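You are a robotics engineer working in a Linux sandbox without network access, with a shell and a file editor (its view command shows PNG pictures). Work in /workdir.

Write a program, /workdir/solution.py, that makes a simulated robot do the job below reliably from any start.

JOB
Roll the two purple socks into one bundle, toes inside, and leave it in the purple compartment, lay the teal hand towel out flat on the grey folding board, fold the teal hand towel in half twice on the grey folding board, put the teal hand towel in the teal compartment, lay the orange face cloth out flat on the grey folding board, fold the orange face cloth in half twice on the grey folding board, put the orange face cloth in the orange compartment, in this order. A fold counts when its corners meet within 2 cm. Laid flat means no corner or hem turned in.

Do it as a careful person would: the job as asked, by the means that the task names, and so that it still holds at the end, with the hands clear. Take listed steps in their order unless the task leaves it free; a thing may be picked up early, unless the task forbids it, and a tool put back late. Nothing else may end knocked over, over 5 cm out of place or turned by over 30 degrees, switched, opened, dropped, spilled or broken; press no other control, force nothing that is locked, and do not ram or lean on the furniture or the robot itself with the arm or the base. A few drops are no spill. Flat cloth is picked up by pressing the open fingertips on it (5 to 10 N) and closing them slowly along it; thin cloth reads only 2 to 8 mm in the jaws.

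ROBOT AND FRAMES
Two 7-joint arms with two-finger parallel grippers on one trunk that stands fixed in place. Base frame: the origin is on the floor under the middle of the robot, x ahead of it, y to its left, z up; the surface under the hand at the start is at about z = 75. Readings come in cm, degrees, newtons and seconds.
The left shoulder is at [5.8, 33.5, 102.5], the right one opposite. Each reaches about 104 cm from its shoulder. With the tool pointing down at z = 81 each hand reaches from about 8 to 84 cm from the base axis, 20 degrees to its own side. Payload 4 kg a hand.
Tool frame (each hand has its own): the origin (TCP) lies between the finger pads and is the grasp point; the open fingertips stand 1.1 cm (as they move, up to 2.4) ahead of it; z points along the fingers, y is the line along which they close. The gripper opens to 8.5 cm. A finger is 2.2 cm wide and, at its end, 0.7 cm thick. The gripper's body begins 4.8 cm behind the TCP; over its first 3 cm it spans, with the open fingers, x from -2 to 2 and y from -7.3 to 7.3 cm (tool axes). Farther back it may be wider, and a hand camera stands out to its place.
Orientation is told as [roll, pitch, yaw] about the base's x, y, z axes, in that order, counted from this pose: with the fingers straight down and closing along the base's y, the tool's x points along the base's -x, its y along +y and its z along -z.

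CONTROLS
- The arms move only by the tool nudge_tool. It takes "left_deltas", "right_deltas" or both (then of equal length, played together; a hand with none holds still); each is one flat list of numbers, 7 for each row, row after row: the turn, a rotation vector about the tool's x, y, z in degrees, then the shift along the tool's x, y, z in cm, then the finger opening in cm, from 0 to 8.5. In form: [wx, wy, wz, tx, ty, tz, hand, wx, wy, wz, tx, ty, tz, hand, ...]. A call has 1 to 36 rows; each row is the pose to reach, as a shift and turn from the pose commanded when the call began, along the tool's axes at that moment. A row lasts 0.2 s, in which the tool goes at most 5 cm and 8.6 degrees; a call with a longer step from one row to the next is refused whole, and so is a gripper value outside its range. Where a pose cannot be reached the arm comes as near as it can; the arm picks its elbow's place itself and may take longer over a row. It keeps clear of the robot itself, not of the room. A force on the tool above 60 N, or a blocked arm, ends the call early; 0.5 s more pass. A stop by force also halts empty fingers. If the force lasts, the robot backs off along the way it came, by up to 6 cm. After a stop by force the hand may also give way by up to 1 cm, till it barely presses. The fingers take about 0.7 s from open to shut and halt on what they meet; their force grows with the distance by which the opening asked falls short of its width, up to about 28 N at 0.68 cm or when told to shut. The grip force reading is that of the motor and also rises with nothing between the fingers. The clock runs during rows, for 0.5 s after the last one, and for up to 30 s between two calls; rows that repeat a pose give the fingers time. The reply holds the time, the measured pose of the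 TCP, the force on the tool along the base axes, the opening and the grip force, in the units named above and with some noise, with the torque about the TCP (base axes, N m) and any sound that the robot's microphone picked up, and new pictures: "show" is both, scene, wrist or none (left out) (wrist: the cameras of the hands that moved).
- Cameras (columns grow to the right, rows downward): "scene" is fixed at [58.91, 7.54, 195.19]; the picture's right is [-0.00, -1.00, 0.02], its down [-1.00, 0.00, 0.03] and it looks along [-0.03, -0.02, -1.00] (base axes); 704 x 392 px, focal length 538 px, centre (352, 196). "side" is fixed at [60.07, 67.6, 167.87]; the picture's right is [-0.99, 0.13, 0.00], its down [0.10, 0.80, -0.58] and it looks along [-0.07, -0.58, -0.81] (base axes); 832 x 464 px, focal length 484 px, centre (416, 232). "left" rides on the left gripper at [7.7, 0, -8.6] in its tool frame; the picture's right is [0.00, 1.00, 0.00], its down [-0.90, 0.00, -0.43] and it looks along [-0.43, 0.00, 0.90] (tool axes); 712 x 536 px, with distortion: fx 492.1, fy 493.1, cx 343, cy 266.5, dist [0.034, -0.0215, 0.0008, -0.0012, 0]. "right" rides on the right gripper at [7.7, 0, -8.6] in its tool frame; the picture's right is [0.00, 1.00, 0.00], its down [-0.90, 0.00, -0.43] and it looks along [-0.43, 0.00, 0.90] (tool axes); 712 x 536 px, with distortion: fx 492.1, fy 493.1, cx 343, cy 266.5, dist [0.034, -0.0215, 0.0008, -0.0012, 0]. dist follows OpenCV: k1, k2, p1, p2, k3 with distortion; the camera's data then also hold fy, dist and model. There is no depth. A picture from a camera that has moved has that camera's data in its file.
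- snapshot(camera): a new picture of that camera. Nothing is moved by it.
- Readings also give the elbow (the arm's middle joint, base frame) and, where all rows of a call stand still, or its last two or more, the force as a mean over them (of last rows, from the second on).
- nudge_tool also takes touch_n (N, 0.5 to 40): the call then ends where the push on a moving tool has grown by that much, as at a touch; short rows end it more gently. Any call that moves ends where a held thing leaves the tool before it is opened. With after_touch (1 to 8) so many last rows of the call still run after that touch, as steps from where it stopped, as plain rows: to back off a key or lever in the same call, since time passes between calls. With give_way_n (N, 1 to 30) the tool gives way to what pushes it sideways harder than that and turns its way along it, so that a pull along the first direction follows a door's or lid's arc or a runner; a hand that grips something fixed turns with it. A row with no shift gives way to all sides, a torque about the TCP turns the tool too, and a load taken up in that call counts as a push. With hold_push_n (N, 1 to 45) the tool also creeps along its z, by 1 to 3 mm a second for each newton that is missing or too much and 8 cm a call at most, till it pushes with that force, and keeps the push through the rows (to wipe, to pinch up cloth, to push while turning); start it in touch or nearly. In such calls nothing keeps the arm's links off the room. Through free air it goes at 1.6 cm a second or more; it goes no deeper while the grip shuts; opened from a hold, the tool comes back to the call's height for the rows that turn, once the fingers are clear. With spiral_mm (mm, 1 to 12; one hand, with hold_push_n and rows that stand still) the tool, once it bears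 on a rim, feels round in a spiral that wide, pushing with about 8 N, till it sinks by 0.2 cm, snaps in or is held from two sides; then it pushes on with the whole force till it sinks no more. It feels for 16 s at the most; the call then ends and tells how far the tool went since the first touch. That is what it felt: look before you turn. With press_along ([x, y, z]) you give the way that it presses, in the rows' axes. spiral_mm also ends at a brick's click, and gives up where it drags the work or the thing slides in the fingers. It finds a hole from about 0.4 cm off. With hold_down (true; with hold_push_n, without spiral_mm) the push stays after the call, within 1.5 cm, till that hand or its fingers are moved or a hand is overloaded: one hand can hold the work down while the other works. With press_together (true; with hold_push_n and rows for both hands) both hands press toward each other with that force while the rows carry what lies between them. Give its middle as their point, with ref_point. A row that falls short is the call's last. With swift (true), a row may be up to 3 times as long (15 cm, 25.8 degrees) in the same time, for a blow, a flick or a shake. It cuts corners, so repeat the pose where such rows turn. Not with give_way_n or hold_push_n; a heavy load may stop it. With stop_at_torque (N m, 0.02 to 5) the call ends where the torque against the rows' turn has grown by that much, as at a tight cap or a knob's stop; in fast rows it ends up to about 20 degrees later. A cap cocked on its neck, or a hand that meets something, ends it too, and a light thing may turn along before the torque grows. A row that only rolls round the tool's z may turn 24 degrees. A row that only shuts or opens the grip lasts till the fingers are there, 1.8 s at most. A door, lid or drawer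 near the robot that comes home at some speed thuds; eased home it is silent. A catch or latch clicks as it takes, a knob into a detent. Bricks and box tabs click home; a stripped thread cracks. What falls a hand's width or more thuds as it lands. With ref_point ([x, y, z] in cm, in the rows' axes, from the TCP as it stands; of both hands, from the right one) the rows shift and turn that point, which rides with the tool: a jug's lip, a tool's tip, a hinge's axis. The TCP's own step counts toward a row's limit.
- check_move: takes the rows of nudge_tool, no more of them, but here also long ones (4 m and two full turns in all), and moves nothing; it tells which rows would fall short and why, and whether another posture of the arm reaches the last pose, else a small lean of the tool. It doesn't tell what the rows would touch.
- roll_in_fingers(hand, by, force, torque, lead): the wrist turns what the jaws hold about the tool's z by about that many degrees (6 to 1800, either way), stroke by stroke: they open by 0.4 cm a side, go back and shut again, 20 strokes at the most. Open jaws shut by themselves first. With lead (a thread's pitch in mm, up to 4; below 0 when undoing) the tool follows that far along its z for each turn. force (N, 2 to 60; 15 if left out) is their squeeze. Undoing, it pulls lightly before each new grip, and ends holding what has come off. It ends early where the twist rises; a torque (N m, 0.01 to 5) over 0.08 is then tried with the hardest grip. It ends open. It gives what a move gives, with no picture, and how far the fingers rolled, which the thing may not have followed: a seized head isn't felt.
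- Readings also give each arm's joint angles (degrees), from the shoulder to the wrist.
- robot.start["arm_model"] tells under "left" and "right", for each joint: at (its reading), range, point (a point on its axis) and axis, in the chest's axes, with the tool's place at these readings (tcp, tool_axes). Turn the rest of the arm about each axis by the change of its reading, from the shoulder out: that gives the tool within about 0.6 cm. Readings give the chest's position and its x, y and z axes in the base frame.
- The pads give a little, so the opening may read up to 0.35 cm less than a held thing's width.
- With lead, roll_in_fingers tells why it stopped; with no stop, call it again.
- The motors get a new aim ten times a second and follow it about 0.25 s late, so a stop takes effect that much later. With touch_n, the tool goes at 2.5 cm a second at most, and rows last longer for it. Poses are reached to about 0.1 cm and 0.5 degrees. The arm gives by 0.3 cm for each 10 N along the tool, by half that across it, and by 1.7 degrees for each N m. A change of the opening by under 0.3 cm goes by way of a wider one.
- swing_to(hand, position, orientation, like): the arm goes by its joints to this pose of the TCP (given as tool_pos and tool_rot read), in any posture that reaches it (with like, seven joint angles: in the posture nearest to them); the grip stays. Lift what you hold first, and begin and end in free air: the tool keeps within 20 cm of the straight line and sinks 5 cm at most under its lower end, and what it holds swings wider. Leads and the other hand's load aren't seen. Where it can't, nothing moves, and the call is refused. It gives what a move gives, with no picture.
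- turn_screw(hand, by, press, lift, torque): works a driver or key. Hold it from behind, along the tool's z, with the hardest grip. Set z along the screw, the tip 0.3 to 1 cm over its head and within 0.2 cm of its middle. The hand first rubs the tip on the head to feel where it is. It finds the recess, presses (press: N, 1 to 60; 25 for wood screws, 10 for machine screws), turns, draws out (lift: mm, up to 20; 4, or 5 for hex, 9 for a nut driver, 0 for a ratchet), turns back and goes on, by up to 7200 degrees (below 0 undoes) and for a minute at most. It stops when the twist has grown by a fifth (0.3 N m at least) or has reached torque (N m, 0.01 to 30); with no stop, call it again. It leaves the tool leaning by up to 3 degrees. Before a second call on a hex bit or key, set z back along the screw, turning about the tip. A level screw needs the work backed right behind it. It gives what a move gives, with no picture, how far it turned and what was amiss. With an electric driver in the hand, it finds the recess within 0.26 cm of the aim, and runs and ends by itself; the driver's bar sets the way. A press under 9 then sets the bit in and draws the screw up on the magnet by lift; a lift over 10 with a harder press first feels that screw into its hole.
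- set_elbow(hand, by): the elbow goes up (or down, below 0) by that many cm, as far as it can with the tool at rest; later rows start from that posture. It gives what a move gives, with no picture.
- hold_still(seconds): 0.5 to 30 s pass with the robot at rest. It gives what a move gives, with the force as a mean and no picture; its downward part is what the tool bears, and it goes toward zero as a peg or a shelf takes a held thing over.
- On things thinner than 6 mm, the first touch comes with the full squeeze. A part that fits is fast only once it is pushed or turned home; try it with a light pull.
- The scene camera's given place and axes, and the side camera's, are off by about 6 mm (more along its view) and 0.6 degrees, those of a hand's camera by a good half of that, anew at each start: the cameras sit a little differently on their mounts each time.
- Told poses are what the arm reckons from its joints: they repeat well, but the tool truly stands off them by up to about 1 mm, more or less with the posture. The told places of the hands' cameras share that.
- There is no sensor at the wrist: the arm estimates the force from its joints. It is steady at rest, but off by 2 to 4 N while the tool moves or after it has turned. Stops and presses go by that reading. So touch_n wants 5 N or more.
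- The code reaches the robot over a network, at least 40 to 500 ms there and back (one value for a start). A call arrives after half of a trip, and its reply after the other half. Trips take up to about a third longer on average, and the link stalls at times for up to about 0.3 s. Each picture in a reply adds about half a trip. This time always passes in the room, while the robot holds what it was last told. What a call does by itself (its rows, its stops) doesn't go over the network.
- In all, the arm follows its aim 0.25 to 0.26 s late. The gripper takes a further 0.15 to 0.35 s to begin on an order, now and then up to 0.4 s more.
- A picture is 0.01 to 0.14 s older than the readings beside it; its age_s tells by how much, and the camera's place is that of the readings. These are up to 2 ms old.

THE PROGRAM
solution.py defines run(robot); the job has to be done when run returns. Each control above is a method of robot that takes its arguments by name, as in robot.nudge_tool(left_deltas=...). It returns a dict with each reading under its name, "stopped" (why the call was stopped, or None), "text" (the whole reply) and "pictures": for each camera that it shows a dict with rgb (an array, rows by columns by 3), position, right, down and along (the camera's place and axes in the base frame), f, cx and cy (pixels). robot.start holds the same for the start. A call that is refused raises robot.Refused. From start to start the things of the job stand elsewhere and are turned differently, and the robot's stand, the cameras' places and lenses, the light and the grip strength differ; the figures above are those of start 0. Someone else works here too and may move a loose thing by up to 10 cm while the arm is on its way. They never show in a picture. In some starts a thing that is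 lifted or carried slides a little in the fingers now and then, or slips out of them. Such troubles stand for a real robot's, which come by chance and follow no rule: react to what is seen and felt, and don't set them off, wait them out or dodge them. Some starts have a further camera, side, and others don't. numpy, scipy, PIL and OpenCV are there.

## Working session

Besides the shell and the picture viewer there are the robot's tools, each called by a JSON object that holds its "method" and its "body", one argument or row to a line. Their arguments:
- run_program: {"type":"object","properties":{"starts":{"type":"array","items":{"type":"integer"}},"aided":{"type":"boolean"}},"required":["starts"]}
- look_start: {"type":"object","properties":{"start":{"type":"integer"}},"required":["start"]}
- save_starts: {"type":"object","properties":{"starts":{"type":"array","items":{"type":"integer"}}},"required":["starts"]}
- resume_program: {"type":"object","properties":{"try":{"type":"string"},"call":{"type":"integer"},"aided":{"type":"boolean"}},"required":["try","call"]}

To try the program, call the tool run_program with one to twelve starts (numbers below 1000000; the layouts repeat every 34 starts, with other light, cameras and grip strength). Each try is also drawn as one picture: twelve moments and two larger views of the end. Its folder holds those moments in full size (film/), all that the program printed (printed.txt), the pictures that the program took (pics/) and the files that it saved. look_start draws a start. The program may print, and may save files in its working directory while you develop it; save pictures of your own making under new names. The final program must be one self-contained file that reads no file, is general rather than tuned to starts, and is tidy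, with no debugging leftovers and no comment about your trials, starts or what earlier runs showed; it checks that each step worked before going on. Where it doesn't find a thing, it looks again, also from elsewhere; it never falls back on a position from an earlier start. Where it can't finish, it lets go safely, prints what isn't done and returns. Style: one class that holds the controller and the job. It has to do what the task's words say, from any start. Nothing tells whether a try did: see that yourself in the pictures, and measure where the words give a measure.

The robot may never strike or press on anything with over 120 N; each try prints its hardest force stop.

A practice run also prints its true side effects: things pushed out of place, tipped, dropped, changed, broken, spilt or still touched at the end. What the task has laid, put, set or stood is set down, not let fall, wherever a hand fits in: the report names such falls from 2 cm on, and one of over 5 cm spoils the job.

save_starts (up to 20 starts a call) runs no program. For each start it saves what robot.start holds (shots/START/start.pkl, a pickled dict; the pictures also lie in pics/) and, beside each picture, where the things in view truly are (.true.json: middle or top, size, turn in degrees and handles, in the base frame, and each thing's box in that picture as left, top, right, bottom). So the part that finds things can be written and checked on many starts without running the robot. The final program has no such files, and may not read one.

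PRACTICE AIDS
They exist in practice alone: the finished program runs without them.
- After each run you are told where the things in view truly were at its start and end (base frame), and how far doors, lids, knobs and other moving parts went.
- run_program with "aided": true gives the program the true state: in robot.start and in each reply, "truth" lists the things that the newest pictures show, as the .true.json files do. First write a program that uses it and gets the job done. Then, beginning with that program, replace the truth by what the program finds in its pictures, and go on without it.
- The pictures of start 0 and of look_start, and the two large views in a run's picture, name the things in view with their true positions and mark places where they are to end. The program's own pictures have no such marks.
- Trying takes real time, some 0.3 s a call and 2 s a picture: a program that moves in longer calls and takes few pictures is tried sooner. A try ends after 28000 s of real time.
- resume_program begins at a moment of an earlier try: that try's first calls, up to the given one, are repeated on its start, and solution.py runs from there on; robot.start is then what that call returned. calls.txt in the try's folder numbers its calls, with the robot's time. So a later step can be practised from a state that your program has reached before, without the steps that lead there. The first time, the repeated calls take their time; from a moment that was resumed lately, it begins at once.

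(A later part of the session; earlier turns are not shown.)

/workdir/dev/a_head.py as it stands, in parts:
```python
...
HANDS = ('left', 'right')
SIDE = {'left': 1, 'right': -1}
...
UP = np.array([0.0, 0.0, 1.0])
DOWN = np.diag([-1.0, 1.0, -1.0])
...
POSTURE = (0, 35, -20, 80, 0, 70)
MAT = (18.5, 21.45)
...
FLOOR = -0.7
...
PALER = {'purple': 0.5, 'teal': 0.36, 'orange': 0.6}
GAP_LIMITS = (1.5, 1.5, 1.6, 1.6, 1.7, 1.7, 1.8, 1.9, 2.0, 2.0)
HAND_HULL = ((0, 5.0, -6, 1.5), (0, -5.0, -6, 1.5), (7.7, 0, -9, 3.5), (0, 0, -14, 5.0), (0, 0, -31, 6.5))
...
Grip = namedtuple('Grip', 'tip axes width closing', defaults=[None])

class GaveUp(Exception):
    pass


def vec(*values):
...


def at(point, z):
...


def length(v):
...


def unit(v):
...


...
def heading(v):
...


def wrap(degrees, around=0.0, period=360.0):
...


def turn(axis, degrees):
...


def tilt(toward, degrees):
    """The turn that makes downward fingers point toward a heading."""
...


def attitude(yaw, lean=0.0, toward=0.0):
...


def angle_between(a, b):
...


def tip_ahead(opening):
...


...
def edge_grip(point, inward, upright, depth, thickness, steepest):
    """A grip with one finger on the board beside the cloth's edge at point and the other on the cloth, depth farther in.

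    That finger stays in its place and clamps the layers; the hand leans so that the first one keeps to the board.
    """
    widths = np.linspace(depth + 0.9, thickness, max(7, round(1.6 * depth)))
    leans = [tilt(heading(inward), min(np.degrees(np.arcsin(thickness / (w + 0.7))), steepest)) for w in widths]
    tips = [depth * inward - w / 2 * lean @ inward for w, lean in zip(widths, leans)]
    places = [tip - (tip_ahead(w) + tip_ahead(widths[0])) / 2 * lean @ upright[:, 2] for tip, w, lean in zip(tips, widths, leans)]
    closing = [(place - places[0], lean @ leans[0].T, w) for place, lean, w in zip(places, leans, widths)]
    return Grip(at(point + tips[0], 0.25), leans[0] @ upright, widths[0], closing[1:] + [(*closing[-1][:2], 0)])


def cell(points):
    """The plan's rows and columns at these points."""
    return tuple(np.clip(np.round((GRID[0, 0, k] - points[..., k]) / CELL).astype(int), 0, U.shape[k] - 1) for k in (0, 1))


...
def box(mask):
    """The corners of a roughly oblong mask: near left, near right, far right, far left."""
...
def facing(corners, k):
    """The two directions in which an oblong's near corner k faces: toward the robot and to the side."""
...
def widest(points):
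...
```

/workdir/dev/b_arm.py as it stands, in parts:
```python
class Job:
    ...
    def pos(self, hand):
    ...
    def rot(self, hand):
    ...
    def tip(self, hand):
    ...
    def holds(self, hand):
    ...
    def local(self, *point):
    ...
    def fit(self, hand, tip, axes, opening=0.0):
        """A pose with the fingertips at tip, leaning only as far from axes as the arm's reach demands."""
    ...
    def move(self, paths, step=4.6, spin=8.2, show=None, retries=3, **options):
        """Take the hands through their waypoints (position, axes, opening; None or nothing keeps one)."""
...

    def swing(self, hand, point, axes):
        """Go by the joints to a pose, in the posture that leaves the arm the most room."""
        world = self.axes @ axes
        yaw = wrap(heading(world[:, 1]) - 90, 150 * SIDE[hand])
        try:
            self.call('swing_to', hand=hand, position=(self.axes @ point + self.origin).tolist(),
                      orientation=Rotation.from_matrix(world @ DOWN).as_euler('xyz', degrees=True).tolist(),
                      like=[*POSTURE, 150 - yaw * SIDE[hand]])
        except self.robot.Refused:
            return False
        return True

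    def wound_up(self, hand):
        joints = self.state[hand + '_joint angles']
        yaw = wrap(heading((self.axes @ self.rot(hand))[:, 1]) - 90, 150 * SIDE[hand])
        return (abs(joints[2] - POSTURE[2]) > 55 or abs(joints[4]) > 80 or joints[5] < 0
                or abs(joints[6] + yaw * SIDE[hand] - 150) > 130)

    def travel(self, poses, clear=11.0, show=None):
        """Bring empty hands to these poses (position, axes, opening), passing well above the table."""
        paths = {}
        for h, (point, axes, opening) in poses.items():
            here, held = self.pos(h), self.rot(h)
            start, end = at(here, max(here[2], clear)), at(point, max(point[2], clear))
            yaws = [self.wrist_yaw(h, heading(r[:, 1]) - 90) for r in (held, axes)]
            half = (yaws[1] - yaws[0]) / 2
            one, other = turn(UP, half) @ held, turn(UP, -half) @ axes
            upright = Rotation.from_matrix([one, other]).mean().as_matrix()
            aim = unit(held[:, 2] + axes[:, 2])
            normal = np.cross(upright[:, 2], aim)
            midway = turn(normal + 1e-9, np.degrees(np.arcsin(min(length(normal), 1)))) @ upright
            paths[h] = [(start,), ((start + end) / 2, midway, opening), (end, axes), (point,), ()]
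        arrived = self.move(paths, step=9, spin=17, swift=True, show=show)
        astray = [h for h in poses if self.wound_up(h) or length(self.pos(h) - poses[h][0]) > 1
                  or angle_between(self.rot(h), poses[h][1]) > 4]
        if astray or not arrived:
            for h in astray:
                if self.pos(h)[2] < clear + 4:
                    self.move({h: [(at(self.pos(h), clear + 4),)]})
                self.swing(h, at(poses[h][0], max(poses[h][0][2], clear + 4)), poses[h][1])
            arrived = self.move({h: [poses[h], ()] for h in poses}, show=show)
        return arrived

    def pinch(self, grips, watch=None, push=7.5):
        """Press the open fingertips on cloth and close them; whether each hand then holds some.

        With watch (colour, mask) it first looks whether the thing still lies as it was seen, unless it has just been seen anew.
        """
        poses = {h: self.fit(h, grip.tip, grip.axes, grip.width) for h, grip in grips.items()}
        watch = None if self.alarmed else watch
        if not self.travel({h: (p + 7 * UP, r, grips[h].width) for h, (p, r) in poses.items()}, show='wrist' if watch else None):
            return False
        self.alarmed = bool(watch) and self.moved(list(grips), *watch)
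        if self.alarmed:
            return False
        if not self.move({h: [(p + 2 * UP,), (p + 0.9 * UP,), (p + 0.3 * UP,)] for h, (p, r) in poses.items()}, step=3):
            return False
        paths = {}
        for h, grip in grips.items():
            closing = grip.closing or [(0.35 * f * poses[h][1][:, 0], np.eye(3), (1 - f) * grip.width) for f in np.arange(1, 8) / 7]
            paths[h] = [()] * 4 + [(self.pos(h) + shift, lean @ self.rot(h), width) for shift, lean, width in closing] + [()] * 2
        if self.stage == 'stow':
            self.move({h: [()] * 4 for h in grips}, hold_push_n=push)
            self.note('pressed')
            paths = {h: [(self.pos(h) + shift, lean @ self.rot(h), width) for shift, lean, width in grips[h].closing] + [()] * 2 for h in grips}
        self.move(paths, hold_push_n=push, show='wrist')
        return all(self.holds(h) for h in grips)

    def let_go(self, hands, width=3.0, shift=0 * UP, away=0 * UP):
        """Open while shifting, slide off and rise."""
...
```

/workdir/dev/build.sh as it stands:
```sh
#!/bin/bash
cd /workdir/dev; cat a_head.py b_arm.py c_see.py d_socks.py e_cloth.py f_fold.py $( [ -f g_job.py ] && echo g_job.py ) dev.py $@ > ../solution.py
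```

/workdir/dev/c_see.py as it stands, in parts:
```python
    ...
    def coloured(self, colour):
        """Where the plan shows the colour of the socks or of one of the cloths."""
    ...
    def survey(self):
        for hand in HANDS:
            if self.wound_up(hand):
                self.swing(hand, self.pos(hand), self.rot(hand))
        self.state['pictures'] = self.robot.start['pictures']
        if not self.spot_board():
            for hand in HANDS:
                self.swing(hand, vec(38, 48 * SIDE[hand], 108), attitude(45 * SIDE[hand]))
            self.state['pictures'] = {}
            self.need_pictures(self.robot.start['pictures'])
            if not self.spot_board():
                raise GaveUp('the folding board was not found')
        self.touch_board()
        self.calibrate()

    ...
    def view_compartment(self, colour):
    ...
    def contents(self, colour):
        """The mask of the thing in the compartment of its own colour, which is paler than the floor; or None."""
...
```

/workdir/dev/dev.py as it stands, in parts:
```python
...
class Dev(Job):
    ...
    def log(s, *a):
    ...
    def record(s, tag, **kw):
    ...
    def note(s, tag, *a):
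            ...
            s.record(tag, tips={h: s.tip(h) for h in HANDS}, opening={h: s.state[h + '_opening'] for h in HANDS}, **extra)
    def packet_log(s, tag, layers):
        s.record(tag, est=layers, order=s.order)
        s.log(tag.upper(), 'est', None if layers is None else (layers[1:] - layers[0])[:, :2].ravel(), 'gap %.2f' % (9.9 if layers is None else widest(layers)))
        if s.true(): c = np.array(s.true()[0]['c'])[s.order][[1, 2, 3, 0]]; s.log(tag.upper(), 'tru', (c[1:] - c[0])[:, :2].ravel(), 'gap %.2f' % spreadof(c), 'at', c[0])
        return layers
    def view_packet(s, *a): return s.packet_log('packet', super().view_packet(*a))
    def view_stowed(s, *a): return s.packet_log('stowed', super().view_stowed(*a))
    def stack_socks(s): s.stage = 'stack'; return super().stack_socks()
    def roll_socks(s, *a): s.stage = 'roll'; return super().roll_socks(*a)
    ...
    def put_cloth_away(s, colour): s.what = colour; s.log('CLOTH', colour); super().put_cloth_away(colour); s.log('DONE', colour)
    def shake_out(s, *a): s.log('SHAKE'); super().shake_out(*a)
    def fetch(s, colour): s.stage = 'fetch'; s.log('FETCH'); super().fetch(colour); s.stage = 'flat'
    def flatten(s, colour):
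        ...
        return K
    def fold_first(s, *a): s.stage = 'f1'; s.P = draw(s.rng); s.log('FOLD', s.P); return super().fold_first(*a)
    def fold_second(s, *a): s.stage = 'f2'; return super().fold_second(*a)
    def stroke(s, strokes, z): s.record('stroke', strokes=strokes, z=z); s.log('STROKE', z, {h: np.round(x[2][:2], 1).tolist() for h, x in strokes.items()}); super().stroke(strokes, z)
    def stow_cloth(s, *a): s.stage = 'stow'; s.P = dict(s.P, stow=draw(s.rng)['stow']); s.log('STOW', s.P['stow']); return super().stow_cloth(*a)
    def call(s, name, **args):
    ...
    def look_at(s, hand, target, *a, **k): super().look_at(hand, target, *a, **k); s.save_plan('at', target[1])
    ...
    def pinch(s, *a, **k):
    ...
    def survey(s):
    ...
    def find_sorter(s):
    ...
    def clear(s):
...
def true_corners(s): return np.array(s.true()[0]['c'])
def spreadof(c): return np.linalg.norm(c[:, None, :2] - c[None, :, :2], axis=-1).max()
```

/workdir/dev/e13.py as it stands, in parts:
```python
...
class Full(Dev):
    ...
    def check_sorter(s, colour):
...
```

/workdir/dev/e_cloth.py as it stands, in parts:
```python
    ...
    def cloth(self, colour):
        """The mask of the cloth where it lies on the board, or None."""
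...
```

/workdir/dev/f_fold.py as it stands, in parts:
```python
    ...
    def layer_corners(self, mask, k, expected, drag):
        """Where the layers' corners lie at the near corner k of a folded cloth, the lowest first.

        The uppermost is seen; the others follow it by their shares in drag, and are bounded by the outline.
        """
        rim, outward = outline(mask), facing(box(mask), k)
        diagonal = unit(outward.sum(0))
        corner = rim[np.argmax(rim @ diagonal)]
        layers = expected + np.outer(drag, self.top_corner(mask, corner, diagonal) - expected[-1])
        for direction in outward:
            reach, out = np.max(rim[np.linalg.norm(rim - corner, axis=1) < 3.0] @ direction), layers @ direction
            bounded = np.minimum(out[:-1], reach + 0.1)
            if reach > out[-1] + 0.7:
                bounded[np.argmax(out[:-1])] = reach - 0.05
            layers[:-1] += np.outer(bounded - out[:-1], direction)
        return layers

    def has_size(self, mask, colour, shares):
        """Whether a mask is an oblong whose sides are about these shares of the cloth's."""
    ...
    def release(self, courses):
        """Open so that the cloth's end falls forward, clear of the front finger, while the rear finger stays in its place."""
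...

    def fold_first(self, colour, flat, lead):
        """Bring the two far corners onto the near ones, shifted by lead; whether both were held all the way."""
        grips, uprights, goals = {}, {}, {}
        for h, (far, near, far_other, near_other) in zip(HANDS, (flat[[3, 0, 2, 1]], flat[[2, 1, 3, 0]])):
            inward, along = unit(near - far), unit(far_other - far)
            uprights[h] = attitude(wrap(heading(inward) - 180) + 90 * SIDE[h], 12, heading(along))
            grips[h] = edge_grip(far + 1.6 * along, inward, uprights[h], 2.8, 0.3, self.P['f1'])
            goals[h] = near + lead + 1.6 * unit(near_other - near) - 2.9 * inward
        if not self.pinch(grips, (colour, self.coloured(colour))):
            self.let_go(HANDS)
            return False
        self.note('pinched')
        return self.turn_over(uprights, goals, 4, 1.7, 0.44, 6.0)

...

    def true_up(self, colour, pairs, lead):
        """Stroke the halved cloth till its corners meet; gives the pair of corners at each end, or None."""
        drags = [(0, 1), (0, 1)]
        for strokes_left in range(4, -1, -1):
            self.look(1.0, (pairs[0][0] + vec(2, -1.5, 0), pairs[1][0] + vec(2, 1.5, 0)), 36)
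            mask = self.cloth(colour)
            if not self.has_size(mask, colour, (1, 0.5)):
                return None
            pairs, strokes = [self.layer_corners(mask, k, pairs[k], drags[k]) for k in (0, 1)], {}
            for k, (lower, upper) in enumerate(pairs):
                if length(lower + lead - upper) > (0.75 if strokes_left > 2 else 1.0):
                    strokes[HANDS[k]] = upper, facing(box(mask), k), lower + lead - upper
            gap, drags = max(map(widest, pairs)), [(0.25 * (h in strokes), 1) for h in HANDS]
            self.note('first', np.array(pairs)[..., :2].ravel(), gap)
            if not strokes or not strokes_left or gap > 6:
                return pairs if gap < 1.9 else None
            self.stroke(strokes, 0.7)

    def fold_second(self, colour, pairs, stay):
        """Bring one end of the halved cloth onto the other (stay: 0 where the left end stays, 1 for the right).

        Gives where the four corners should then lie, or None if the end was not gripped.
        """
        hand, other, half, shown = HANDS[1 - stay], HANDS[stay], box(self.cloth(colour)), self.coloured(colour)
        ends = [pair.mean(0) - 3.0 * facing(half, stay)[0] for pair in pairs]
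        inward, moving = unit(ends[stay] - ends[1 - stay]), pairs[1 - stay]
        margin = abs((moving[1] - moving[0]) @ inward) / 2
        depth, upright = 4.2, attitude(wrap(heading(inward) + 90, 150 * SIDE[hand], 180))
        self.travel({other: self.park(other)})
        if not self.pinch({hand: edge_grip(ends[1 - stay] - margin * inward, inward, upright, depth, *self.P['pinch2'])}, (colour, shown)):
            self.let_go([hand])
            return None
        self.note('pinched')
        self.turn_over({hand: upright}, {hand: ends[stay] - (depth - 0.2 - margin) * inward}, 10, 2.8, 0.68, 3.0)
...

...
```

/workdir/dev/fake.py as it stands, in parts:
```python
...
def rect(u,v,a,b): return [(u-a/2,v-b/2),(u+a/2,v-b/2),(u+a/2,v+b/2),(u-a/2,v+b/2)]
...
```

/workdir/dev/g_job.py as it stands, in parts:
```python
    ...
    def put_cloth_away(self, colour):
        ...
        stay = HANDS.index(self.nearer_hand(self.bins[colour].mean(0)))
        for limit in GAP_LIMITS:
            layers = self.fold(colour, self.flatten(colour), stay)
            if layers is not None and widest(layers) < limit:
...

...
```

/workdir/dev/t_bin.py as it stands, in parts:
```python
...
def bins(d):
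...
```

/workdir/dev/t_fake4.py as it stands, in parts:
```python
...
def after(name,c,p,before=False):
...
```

```bash
cd /workdir/dev; mkdir -p old/v16; cp [a-g]_*.py dev.py e13.py old/v16/; cat ed.py; cat > p17.py <<'E'
from ed import *
import re
def rep(f, a, b):
    s = open(f).read(); assert s.count(a) == 1, (f, a, s.count(a)); open(f, 'w').write(s.replace(a, b))
def span(f, a, b, new):
    s = open(f).read(); i = s.index(a); j = s.index(b, i) if b else len(s); open(f, 'w').write(s[:i] + new + s[j:])
span('a_head.py', "    That finger stays in its place", "def cell(", '''    That finger stays in its place and clamps the layers; the hand leans so that the first one keeps to the board.
    The jaws close slowly, and the arm follows them one row behind, since they are later to begin.
    """
    widths = np.linspace(depth + 0.9, thickness, round(9 + 2.8 * depth))
    leans = [tilt(heading(inward), min(np.degrees(np.arcsin(thickness / (w + 0.7))), steepest)) for w in widths]
    tips = [depth * inward - w / 2 * lean @ inward for w, lean in zip(widths, leans)]
    places = [tip - (tip_ahead(w) + tip_ahead(widths[0])) / 2 * lean @ upright[:, 2] for tip, w, lean in zip(tips, widths, leans)]
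    closing = [(place - places[0], lean @ leans[0].T, w) for place, lean, w in zip(places, leans, [*widths[1:], 0])]
    return Grip(at(point + tips[0], 0.25), leans[0] @ upright, widths[0], closing)


''')
rep('a_head.py', "GAP_LIMITS =", """STROKE_DRAG = (0, 0.35, 0.6, 1)
CARRY_SLIP = {'teal': ((0, 0), (-0.2, 0.7), (0.1, 0.5), (0.7, 0.5)), 'orange': ((0, 0), (0, 0.4), (0.1, 0), (0.4, 0))}
GAP_LIMITS =""")
span('b_arm.py', "        if self.stage == 'stow':", "        self.move(paths, hold_push_n", "")
span('b_arm.py', "    def swing(", "    def wound_up", '''    def swing(self, hand, point, axes):
        """Go by the joints to a pose, in the posture that leaves the arm the most room."""
        world = self.axes @ axes
        yaw = wrap(heading(world[:, 1]) - 90, 150 * SIDE[hand])
        try:
            self.call('swing_to', hand=hand, position=(self.axes @ point + self.origin).tolist(),
                      orientation=Rotation.from_matrix(world @ DOWN).as_euler('xyz', degrees=True).tolist(),
                      like=[*POSTURE, 150 - yaw * SIDE[hand]])
        except self.robot.Refused:
            pass

    def unwind(self, hand, axes):
        """Swing into a good posture, high over the table and far from the wall."""
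        here = self.pos(hand)
        room = vec(min(self.local(46, 0, 0)[0], -12), np.clip(here[1] * SIDE[hand], 18, 40) * SIDE[hand], 27)
        self.move({hand: [(at(here, max(here[2], 16)),), (room,)]})
        self.swing(hand, room, axes)

''')
span('b_arm.py', "        if astray or not arrived:", "        return arrived", '''        if astray or not arrived:
            for h in astray:
                self.unwind(h, poses[h][1])
            arrived = self.move({h: [(at(p, max(p[2], clear)), r, g), (p,), ()] for h, (p, r, g) in poses.items()}, show=show)
''')
f = 'f_fold.py'
rep(f, "bounded[np.argmax(out[:-1])] = reach - 0.05", "bounded[np.argmin((reach - out[:-1]) / np.arange(2, len(out) + 1))] = reach - 0.05")
rep(f, '''flat, lead):
        """Bring the two far corners onto the near ones, shifted by lead;''', '''flat, leads):
        """Bring the two far corners onto the near ones, shifted by their leads;''')
rep(f, "for h, (far, near, far_other, near_other) in zip(HANDS, (flat[[3, 0, 2, 1]], flat[[2, 1, 3, 0]])):", "for h, lead, (far, near, far_other, near_other) in zip(HANDS, leads, (flat[[3, 0, 2, 1]], flat[[2, 1, 3, 0]])):")
rep(f, "2.8, 0.3, self.P['f1'])", "2.8, 0.3, 8)")
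rep(f, "depth, *self.P['pinch2'])", "depth, 0.8, 14)")
rep(f, "def true_up(self, colour, pairs, lead):", "def true_up(self, colour, pairs, leads):")
rep(f, "for k, (lower, upper) in enumerate(pairs):", "for k, ((lower, upper), lead) in enumerate(zip(pairs, leads)):")
span(f, "    def view_packet(", None, '''    def view_packet(self, colour, stay, expected, drag, stowed=False):
        """Look at the quartered cloth; gives its own corners and its outline's, or None if it has lost its shape."""
        if stowed:
            self.view_compartment(colour)
        else:
            self.look_at(HANDS[stay], expected[0] + vec(2, -3 * SIDE[HANDS[stay]], 0), 1.6, 36)
        mask = self.contents(colour) if stowed else self.cloth(colour)
        if not self.has_size(mask, colour, (0.5, 0.5)):
            return None
        return Packet(self.layer_corners(mask, stay, expected, drag), box(mask))

    def square_up(self, colour, stay, expected, stowed):
        """Stroke the quartered cloth for as long as that brings its corners closer, now and after the carry; gives it, or None."""
        shifts = [vec(u, v, 0) for u in np.arange(-3, 3.1, 0.2) for v in np.arange(-3, 3.1, 0.2)]
        drag = (1, 1, 1, 1) if stowed else (0, 0, 1, 1)

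        def gap(shift):
            layers = packet.layers + np.outer(STROKE_DRAG, shift)
            return max(widest(layers), 0 if stowed else widest(layers + CARRY_SLIP[colour] @ outward))

        for strokes_left in (3, 2, 1, 0):
            packet = self.view_packet(colour, stay, expected, drag, stowed)
            if packet is None:
                return None
            expected, drag, outward = packet.layers, STROKE_DRAG, facing(packet.rim, stay)
            shift = min(shifts, key=lambda s: gap(s) + 0.1 * length(s))
            if not strokes_left or not 1.4 < gap(0 * UP) < 5 or gap(shift) > gap(0 * UP) - 0.25:
                return packet
            self.stroke({HANDS[stay]: (expected[-1], outward, shift)}, 1.55 + FLOOR * stowed)

    def fold(self, colour, flat, stay):
        """Fold the flat cloth in half twice; gives the packet, or None.

        The inner layer takes the shorter way round the second fold, so the first fold leads by half of that.
        """
        leads = [(-0.4 if k == stay else 0.4, 0.8) @ facing(flat, stay) for k in (0, 1)]
        if not self.fold_first(colour, flat, leads):
            return None
        pairs = [np.array([corner, corner]) - 0.15 * facing(flat, stay)[0] for corner in flat[:2]]
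        for _ in range(3):
            pairs = self.true_up(colour, pairs, leads)
            if pairs is None:
                return None
            expected = self.fold_second(colour, pairs, stay)
            if expected is not None:
                return self.square_up(colour, stay, expected, False)
        return None

    # Putting a cloth away

    def grip_packet(self, colour, stay, packet):
        """Pinch the quartered cloth at its open end; gives it as last seen and the direction into it, or None."""
        hand = HANDS[stay]
        for _ in range(3):
            packet = self.view_packet(colour, stay, packet.layers, (1, 1, 1, 1))
            if packet is None:
                break
            outward, middle = facing(packet.rim, stay), packet.layers.mean(0)
            if self.P['stow'] == 'middle':
                inward = -outward[1]
                edge = 0.54 * packet.rim[stay] + 0.46 * packet.rim[3 - stay]
                upright = attitude(wrap(heading(inward) + 90, 150 * SIDE[hand], 180))
            else:
                inward = -unit(outward.sum(0))
                edge = middle + np.min((packet.layers - middle) @ inward) * inward
                upright = attitude(heading(inward) + 90 * SIDE[hand])
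            on_board = (np.abs(edge - inward)[:2] < np.add(MAT, 0.3)).all()
            self.note('before', dict(packet=packet.rim, edge=edge, on_board=on_board))
            if self.pinch({hand: edge_grip(edge, inward, upright, 7.2, 1.0 if on_board else 0.8, 17)}, (colour, self.coloured(colour)), 8):
                return packet, inward
            self.let_go([hand], 6.0)
        return None

    def stow_cloth(self, colour, stay, packet):
        """Carry the quartered cloth hanging and lay it in its compartment; gives the packet there, or None."""
        hand = HANDS[stay]
        self.check_sorter(colour)
        gripped = self.grip_packet(colour, stay, packet)
        if gripped is None:
            return None
        self.note('pinched')
        (packet, inward), walls, spot, axes = gripped, self.bins[colour], at(self.tip(hand), 0), self.rot(hand)
        tail, square = packet.rim[2 + stay] - spot, facing(walls, stay)
        if self.P['stow'] == 'middle':
            tail = (tail @ inward) * inward
        hang = length(tail)
        lifting = [at(spot + f * tail, z * hang) for f, z in ((0.02, 0.25), (0.2, 0.6), (0.5, 0.9))] + [at(spot + 0.6 * tail, hang + 6)]
        self.move({hand: [self.fit(hand, p, axes) for p in lifting] + [()]}, step=2.3)
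        self.note('hanging')
        twist = turn(UP, wrap(heading(square[0]) - heading(facing(packet.rim, stay)[0])))
        spare = max(length(walls[0] - walls[1]) - length(packet.rim[0] - packet.rim[1]) - 7, 0) / 2
        goal = walls.mean(0) + twist @ (spot - packet.rim.mean(0)) + (0.2, spare) @ square
        tail, axes = twist @ tail, twist @ axes
        laying = ((1, hang + 6 - FLOOR), (1, hang + 0.5), (0.5, 0.75 * hang), (0.22, 0.42 * hang + 1), (0.06, 4.1), (0, 2.8))
        if self.holds(hand):
            self.move({hand: [self.fit(hand, at(goal + f * tail, FLOOR + max(z, 2.8)), axes) for f, z in laying] + [()]}, step=2, show='wrist')
        self.note('put', dict(goal=goal, expected=goal + (packet.rim - spot) @ twist.T))
        self.release({hand: -twist @ inward})
        return self.square_up(colour, stay, packet.layers @ twist.T + CARRY_SLIP[colour] @ square, True)
''')
rep('a_head.py', "\n\n\nclass GaveUp", "\nPacket = namedtuple('Packet', 'layers rim')\n\n\nclass GaveUp")
span('g_job.py', "            layers = self.fold(", "        raise GaveUp", '''            packet = self.fold(colour, self.flatten(colour), stay)
            if packet and widest(packet.layers) < limit:
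                packet = self.stow_cloth(colour, stay, packet)
                if packet and widest(packet.layers) < limit + 0.3:
                    return
''')
f = 'dev.py'
rep(f, "    def packet_log(s, tag, layers):\n        s.record(tag, est=layers, order=s.order)", "    def packet_log(s, tag, packet):\n        layers = packet and packet.layers; s.record(tag, est=layers, order=s.order, rim=packet and packet.rim)")
rep(f, "'at', c[0])\n        return layers", "'at', c[0])\n        return packet")
span(f, "    def view_packet(", "    def stack_socks", "    def view_packet(s, *a): return s.packet_log('stowed' if a[4:] and a[4] else 'packet', super().view_packet(*a))\n")
rep(f, "s.P = dict(s.P, stow=draw(s.rng)['stow']); ", "")
rep(f, "s.P = draw(s.rng)", "s.P = draw(s)")
rep(f, "    def shake_out(", "    def unwind(s, *a): s.log('UNWIND', a[0]); super().unwind(*a)\n    def shake_out(")
E
python3 p17.py && cat > e14.py <<'E'
LIMIT = 3900
def draw(s):
    s.turn = getattr(s, 'turn', s.rng.integers(5)) + 2
    return dict(stow='middle' if s.turn % 5 < (3 if s.what == 'teal' else 2) else 'corner')
class Full(Dev):
    def tc(s): return true_corners(s)[s.order] * [1, 1, 0]
    def cycle(s, colour):
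        K = s.flatten(colour)
        if len(set(s.order)) < 4: s.shake_out(colour, s.cloth(colour)); return
        if time.time() - s.t0 > LIMIT - 200: raise SystemError('done')
        packet = s.fold(colour, K, 1)
        if packet and spreadof(s.tc()) < 3: s.stow_cloth(colour, 1, packet)
def run(robot):
    s = Full(robot)
    try:
        s.survey(); s.find_sorter()
        s.clear(); colour = s.what = 'teal' if s.rng.random() < .72 else 'orange'
        while time.time() - s.t0 < LIMIT - 400: s.cycle(colour)
        s.log('END')
    except Exception: s.log(traceback.format_exc())
E
sh build.sh e14.py; cat t_fake4.py; grep -n "def check_sorter" -A6 c_see.py
```

```text
def sub(f,a,b,n=1):
    s=open(f).read(); assert s.count(a)>=1,(f,a); assert n==0 or s.count(a)==n,(f,a,s.count(a)); open(f,'w').write(s.replace(a,b))
def between(f,a,b,new):
    s=open(f).read(); i=s.index(a); j=s.index(b,i) if b else len(s); open(f,'w').write(s[:i]+new+s[j:])
import sys,os; sys.path.insert(0,'/workdir/dev'); sys.path.insert(0,'/workdir')
os.makedirs('/tmp/t',exist_ok=True); os.chdir('/tmp/t')
from fake import *; import solution as S
r=Fake(int(sys.argv[1])); r.polys=[]
s=S.Full(r); s.rng=np.random.default_rng(int(sys.argv[2])); s.survey(); s.find_sorter()
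def after(name,c,p,before=False):
    f=getattr(s,name)
    def g(*a,**k):
        x=f(*a,**k); cur[0]=c; r.polys=p() if callable(p) else p; return x
    setattr(s,name,g)
col=sys.argv[3]; s.what=col
K=np.zeros((4,3)); cur=[K]
s.true=lambda:[dict(c=cur[0].tolist(),open=1,top=1)]
if col=='purple':
    r.polys=[(PURPLE,SOCK),(PURPLE,SOCK+(13,-5))]
    seq=iter([[(PURPLE,SOCK),(PURPLE,rect(8,0,9,16))],[(PURPLE,SOCK)]])
    after('carry_sock',K,lambda:next(seq)); print(s.stack_socks())
    r.polys=[(PURPLE,rect(-5,5,10,11))]; after('let_go',K,[(PURPLE,rect(-9.6,-48,10,10))]); s.stow_socks(S.vec(-5,5,0),80)
else:
    L=S.CLOTH_SIZE[col][0]; C={'teal':TEAL,'orange':ORANGE}[col]; B={'teal':(7.6,-42),'orange':(-9.6,-33.1)}[col]
    K=np.array([(-14,L/2,0),(-14,-L/2,0),(10.5,-L/2,0),(10.5,L/2,0)]); cur=[K]
    r.polys=[(C,rect(*B,12.5,L/2))]
    after('trail',K,[(C,rect(-1.75,0,24.5,L))])
    after('fold_first',K[[0,1,1,0]]+[[0,0,0],[0,0,0],[1,0,0],[1,0,0]],[(C,rect(-8,0,12.5,L))])
    Q=K[[1,1,1,1]]+[[0,1.5,0],[0,0,0],[1,0,0],[0,0,0]]
    after('fold_second',Q,[(C,rect(-8,-L/4,12.5,L/2))])
    after('floor_z',Q,lambda:[(C,rect(-6,-16+L/4,12.5,L/2) if s.mock else rect(*B,12.5,L/2))])
    s.cycle(col)
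print(s.state['clock'])
266:    def check_sorter(self, colour):
267-        """Look whether an empty compartment still stands where it was found; if not, find the sorter anew."""
268-        self.view_compartment(colour)
269-        floor = within(self.bins[colour], 0.8) & self.seen
270-        if area(floor & self.coloured(colour)) < 0.9 * area(floor):
271-            self.find_sorter()
272-
```

```bash
cd /workdir/dev; python3 - <<'E'
s=open('t_fake4.py').read()
s=s.replace("    after('floor_z',Q,lambda:[(C,rect(-6,-16+L/4,12.5,L/2) if s.mock else rect(*B,12.5,L/2))])\n","    after('grip_packet',Q,lambda:[(C,rect(*B,12.5,L/2))])\n    of=s.fit\n    def fit(h,t,a,o=0.):\n        p=of(h,t,a,o); d=S.angle_between(a,p[1])\n        if s.stage=='stow' and d>1: print('lean %d'%d,np.round(t),end='; ')\n        return p\n    s.fit=fit\n    S.draw=lambda s:dict(stow=sys.argv[4])\n")
open('t_fake4.py','w').write(s)
E
ls ../shots | tr '\n' ' '; for st in 0 6 19 3; do for m in "teal middle" "orange middle" "teal corner"; do echo "== $st $m"; python3 t_fake4.py $st 1 $m 2>&1 | tail -3; grep -E "STOWED est|Trace|UNWIND" /tmp/t/log.txt | head -3; done; done
```

```text
0 1 10 11 12 13 14 15 16 17 18 19 2 20 21 22 23 24 25 26 27 28 29 3 30 31 32 33 34 35 36 37 38 39 4 5 6 7 8 9 == 0 teal middle
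lean 4 [  7. -33.  19.]; 158.19999999999996
[158.2    8 #61] STOWED est [ 0.  -0.5 -0.1 -0.5 -0.8 -0.3] gap 0.84
== 0 orange middle
135.99999999999994
[136.0    7 #54] STOWED est None gap 9.90
== 0 teal corner
lean 6 [ 14. -33.  22.]; lean 2 [ 14. -33.  16.]; 158.19999999999996
[158.2    8 #61] STOWED est [ 0.  -0.5 -0.1 -0.5 -0.8 -0.3] gap 0.84
== 6 teal middle
162.0
[162.0    8 #61] STOWED est [ 0.  -0.4 -0.1 -0.5 -0.8 -0.3] gap 0.84
== 6 orange middle
151.99999999999997
[152.0    9 #60] STOWED est None gap 9.90
== 6 teal corner
162.0
[162.0    9 #61] STOWED est [ 0.  -0.4 -0.1 -0.5 -0.8 -0.3] gap 0.84
== 19 teal middle
158.19999999999993
[158.2    8 #62] STOWED est [ 0.  -0.5 -0.1 -0.5 -0.8 -0.3] gap 0.85
== 19 orange middle
152.19999999999996
[152.2   10 #61] STOWED est None gap 9.90
== 19 teal corner
158.19999999999993
[158.2    8 #62] STOWED est [ 0.  -0.5 -0.1 -0.5 -0.8 -0.3] gap 0.85
== 3 teal middle
158.19999999999993
[158.2    8 #61] STOWED est [ 0.  -0.5 -0.1 -0.5 -0.8 -0.3] gap 0.84
== 3 orange middle
135.99999999999994
[136.0    9 #54] STOWED est None gap 9.90
== 3 teal corner
158.19999999999993
[158.2    9 #61] STOWED est [ 0.  -0.5 -0.1 -0.5 -0.8 -0.3] gap 0.84
```

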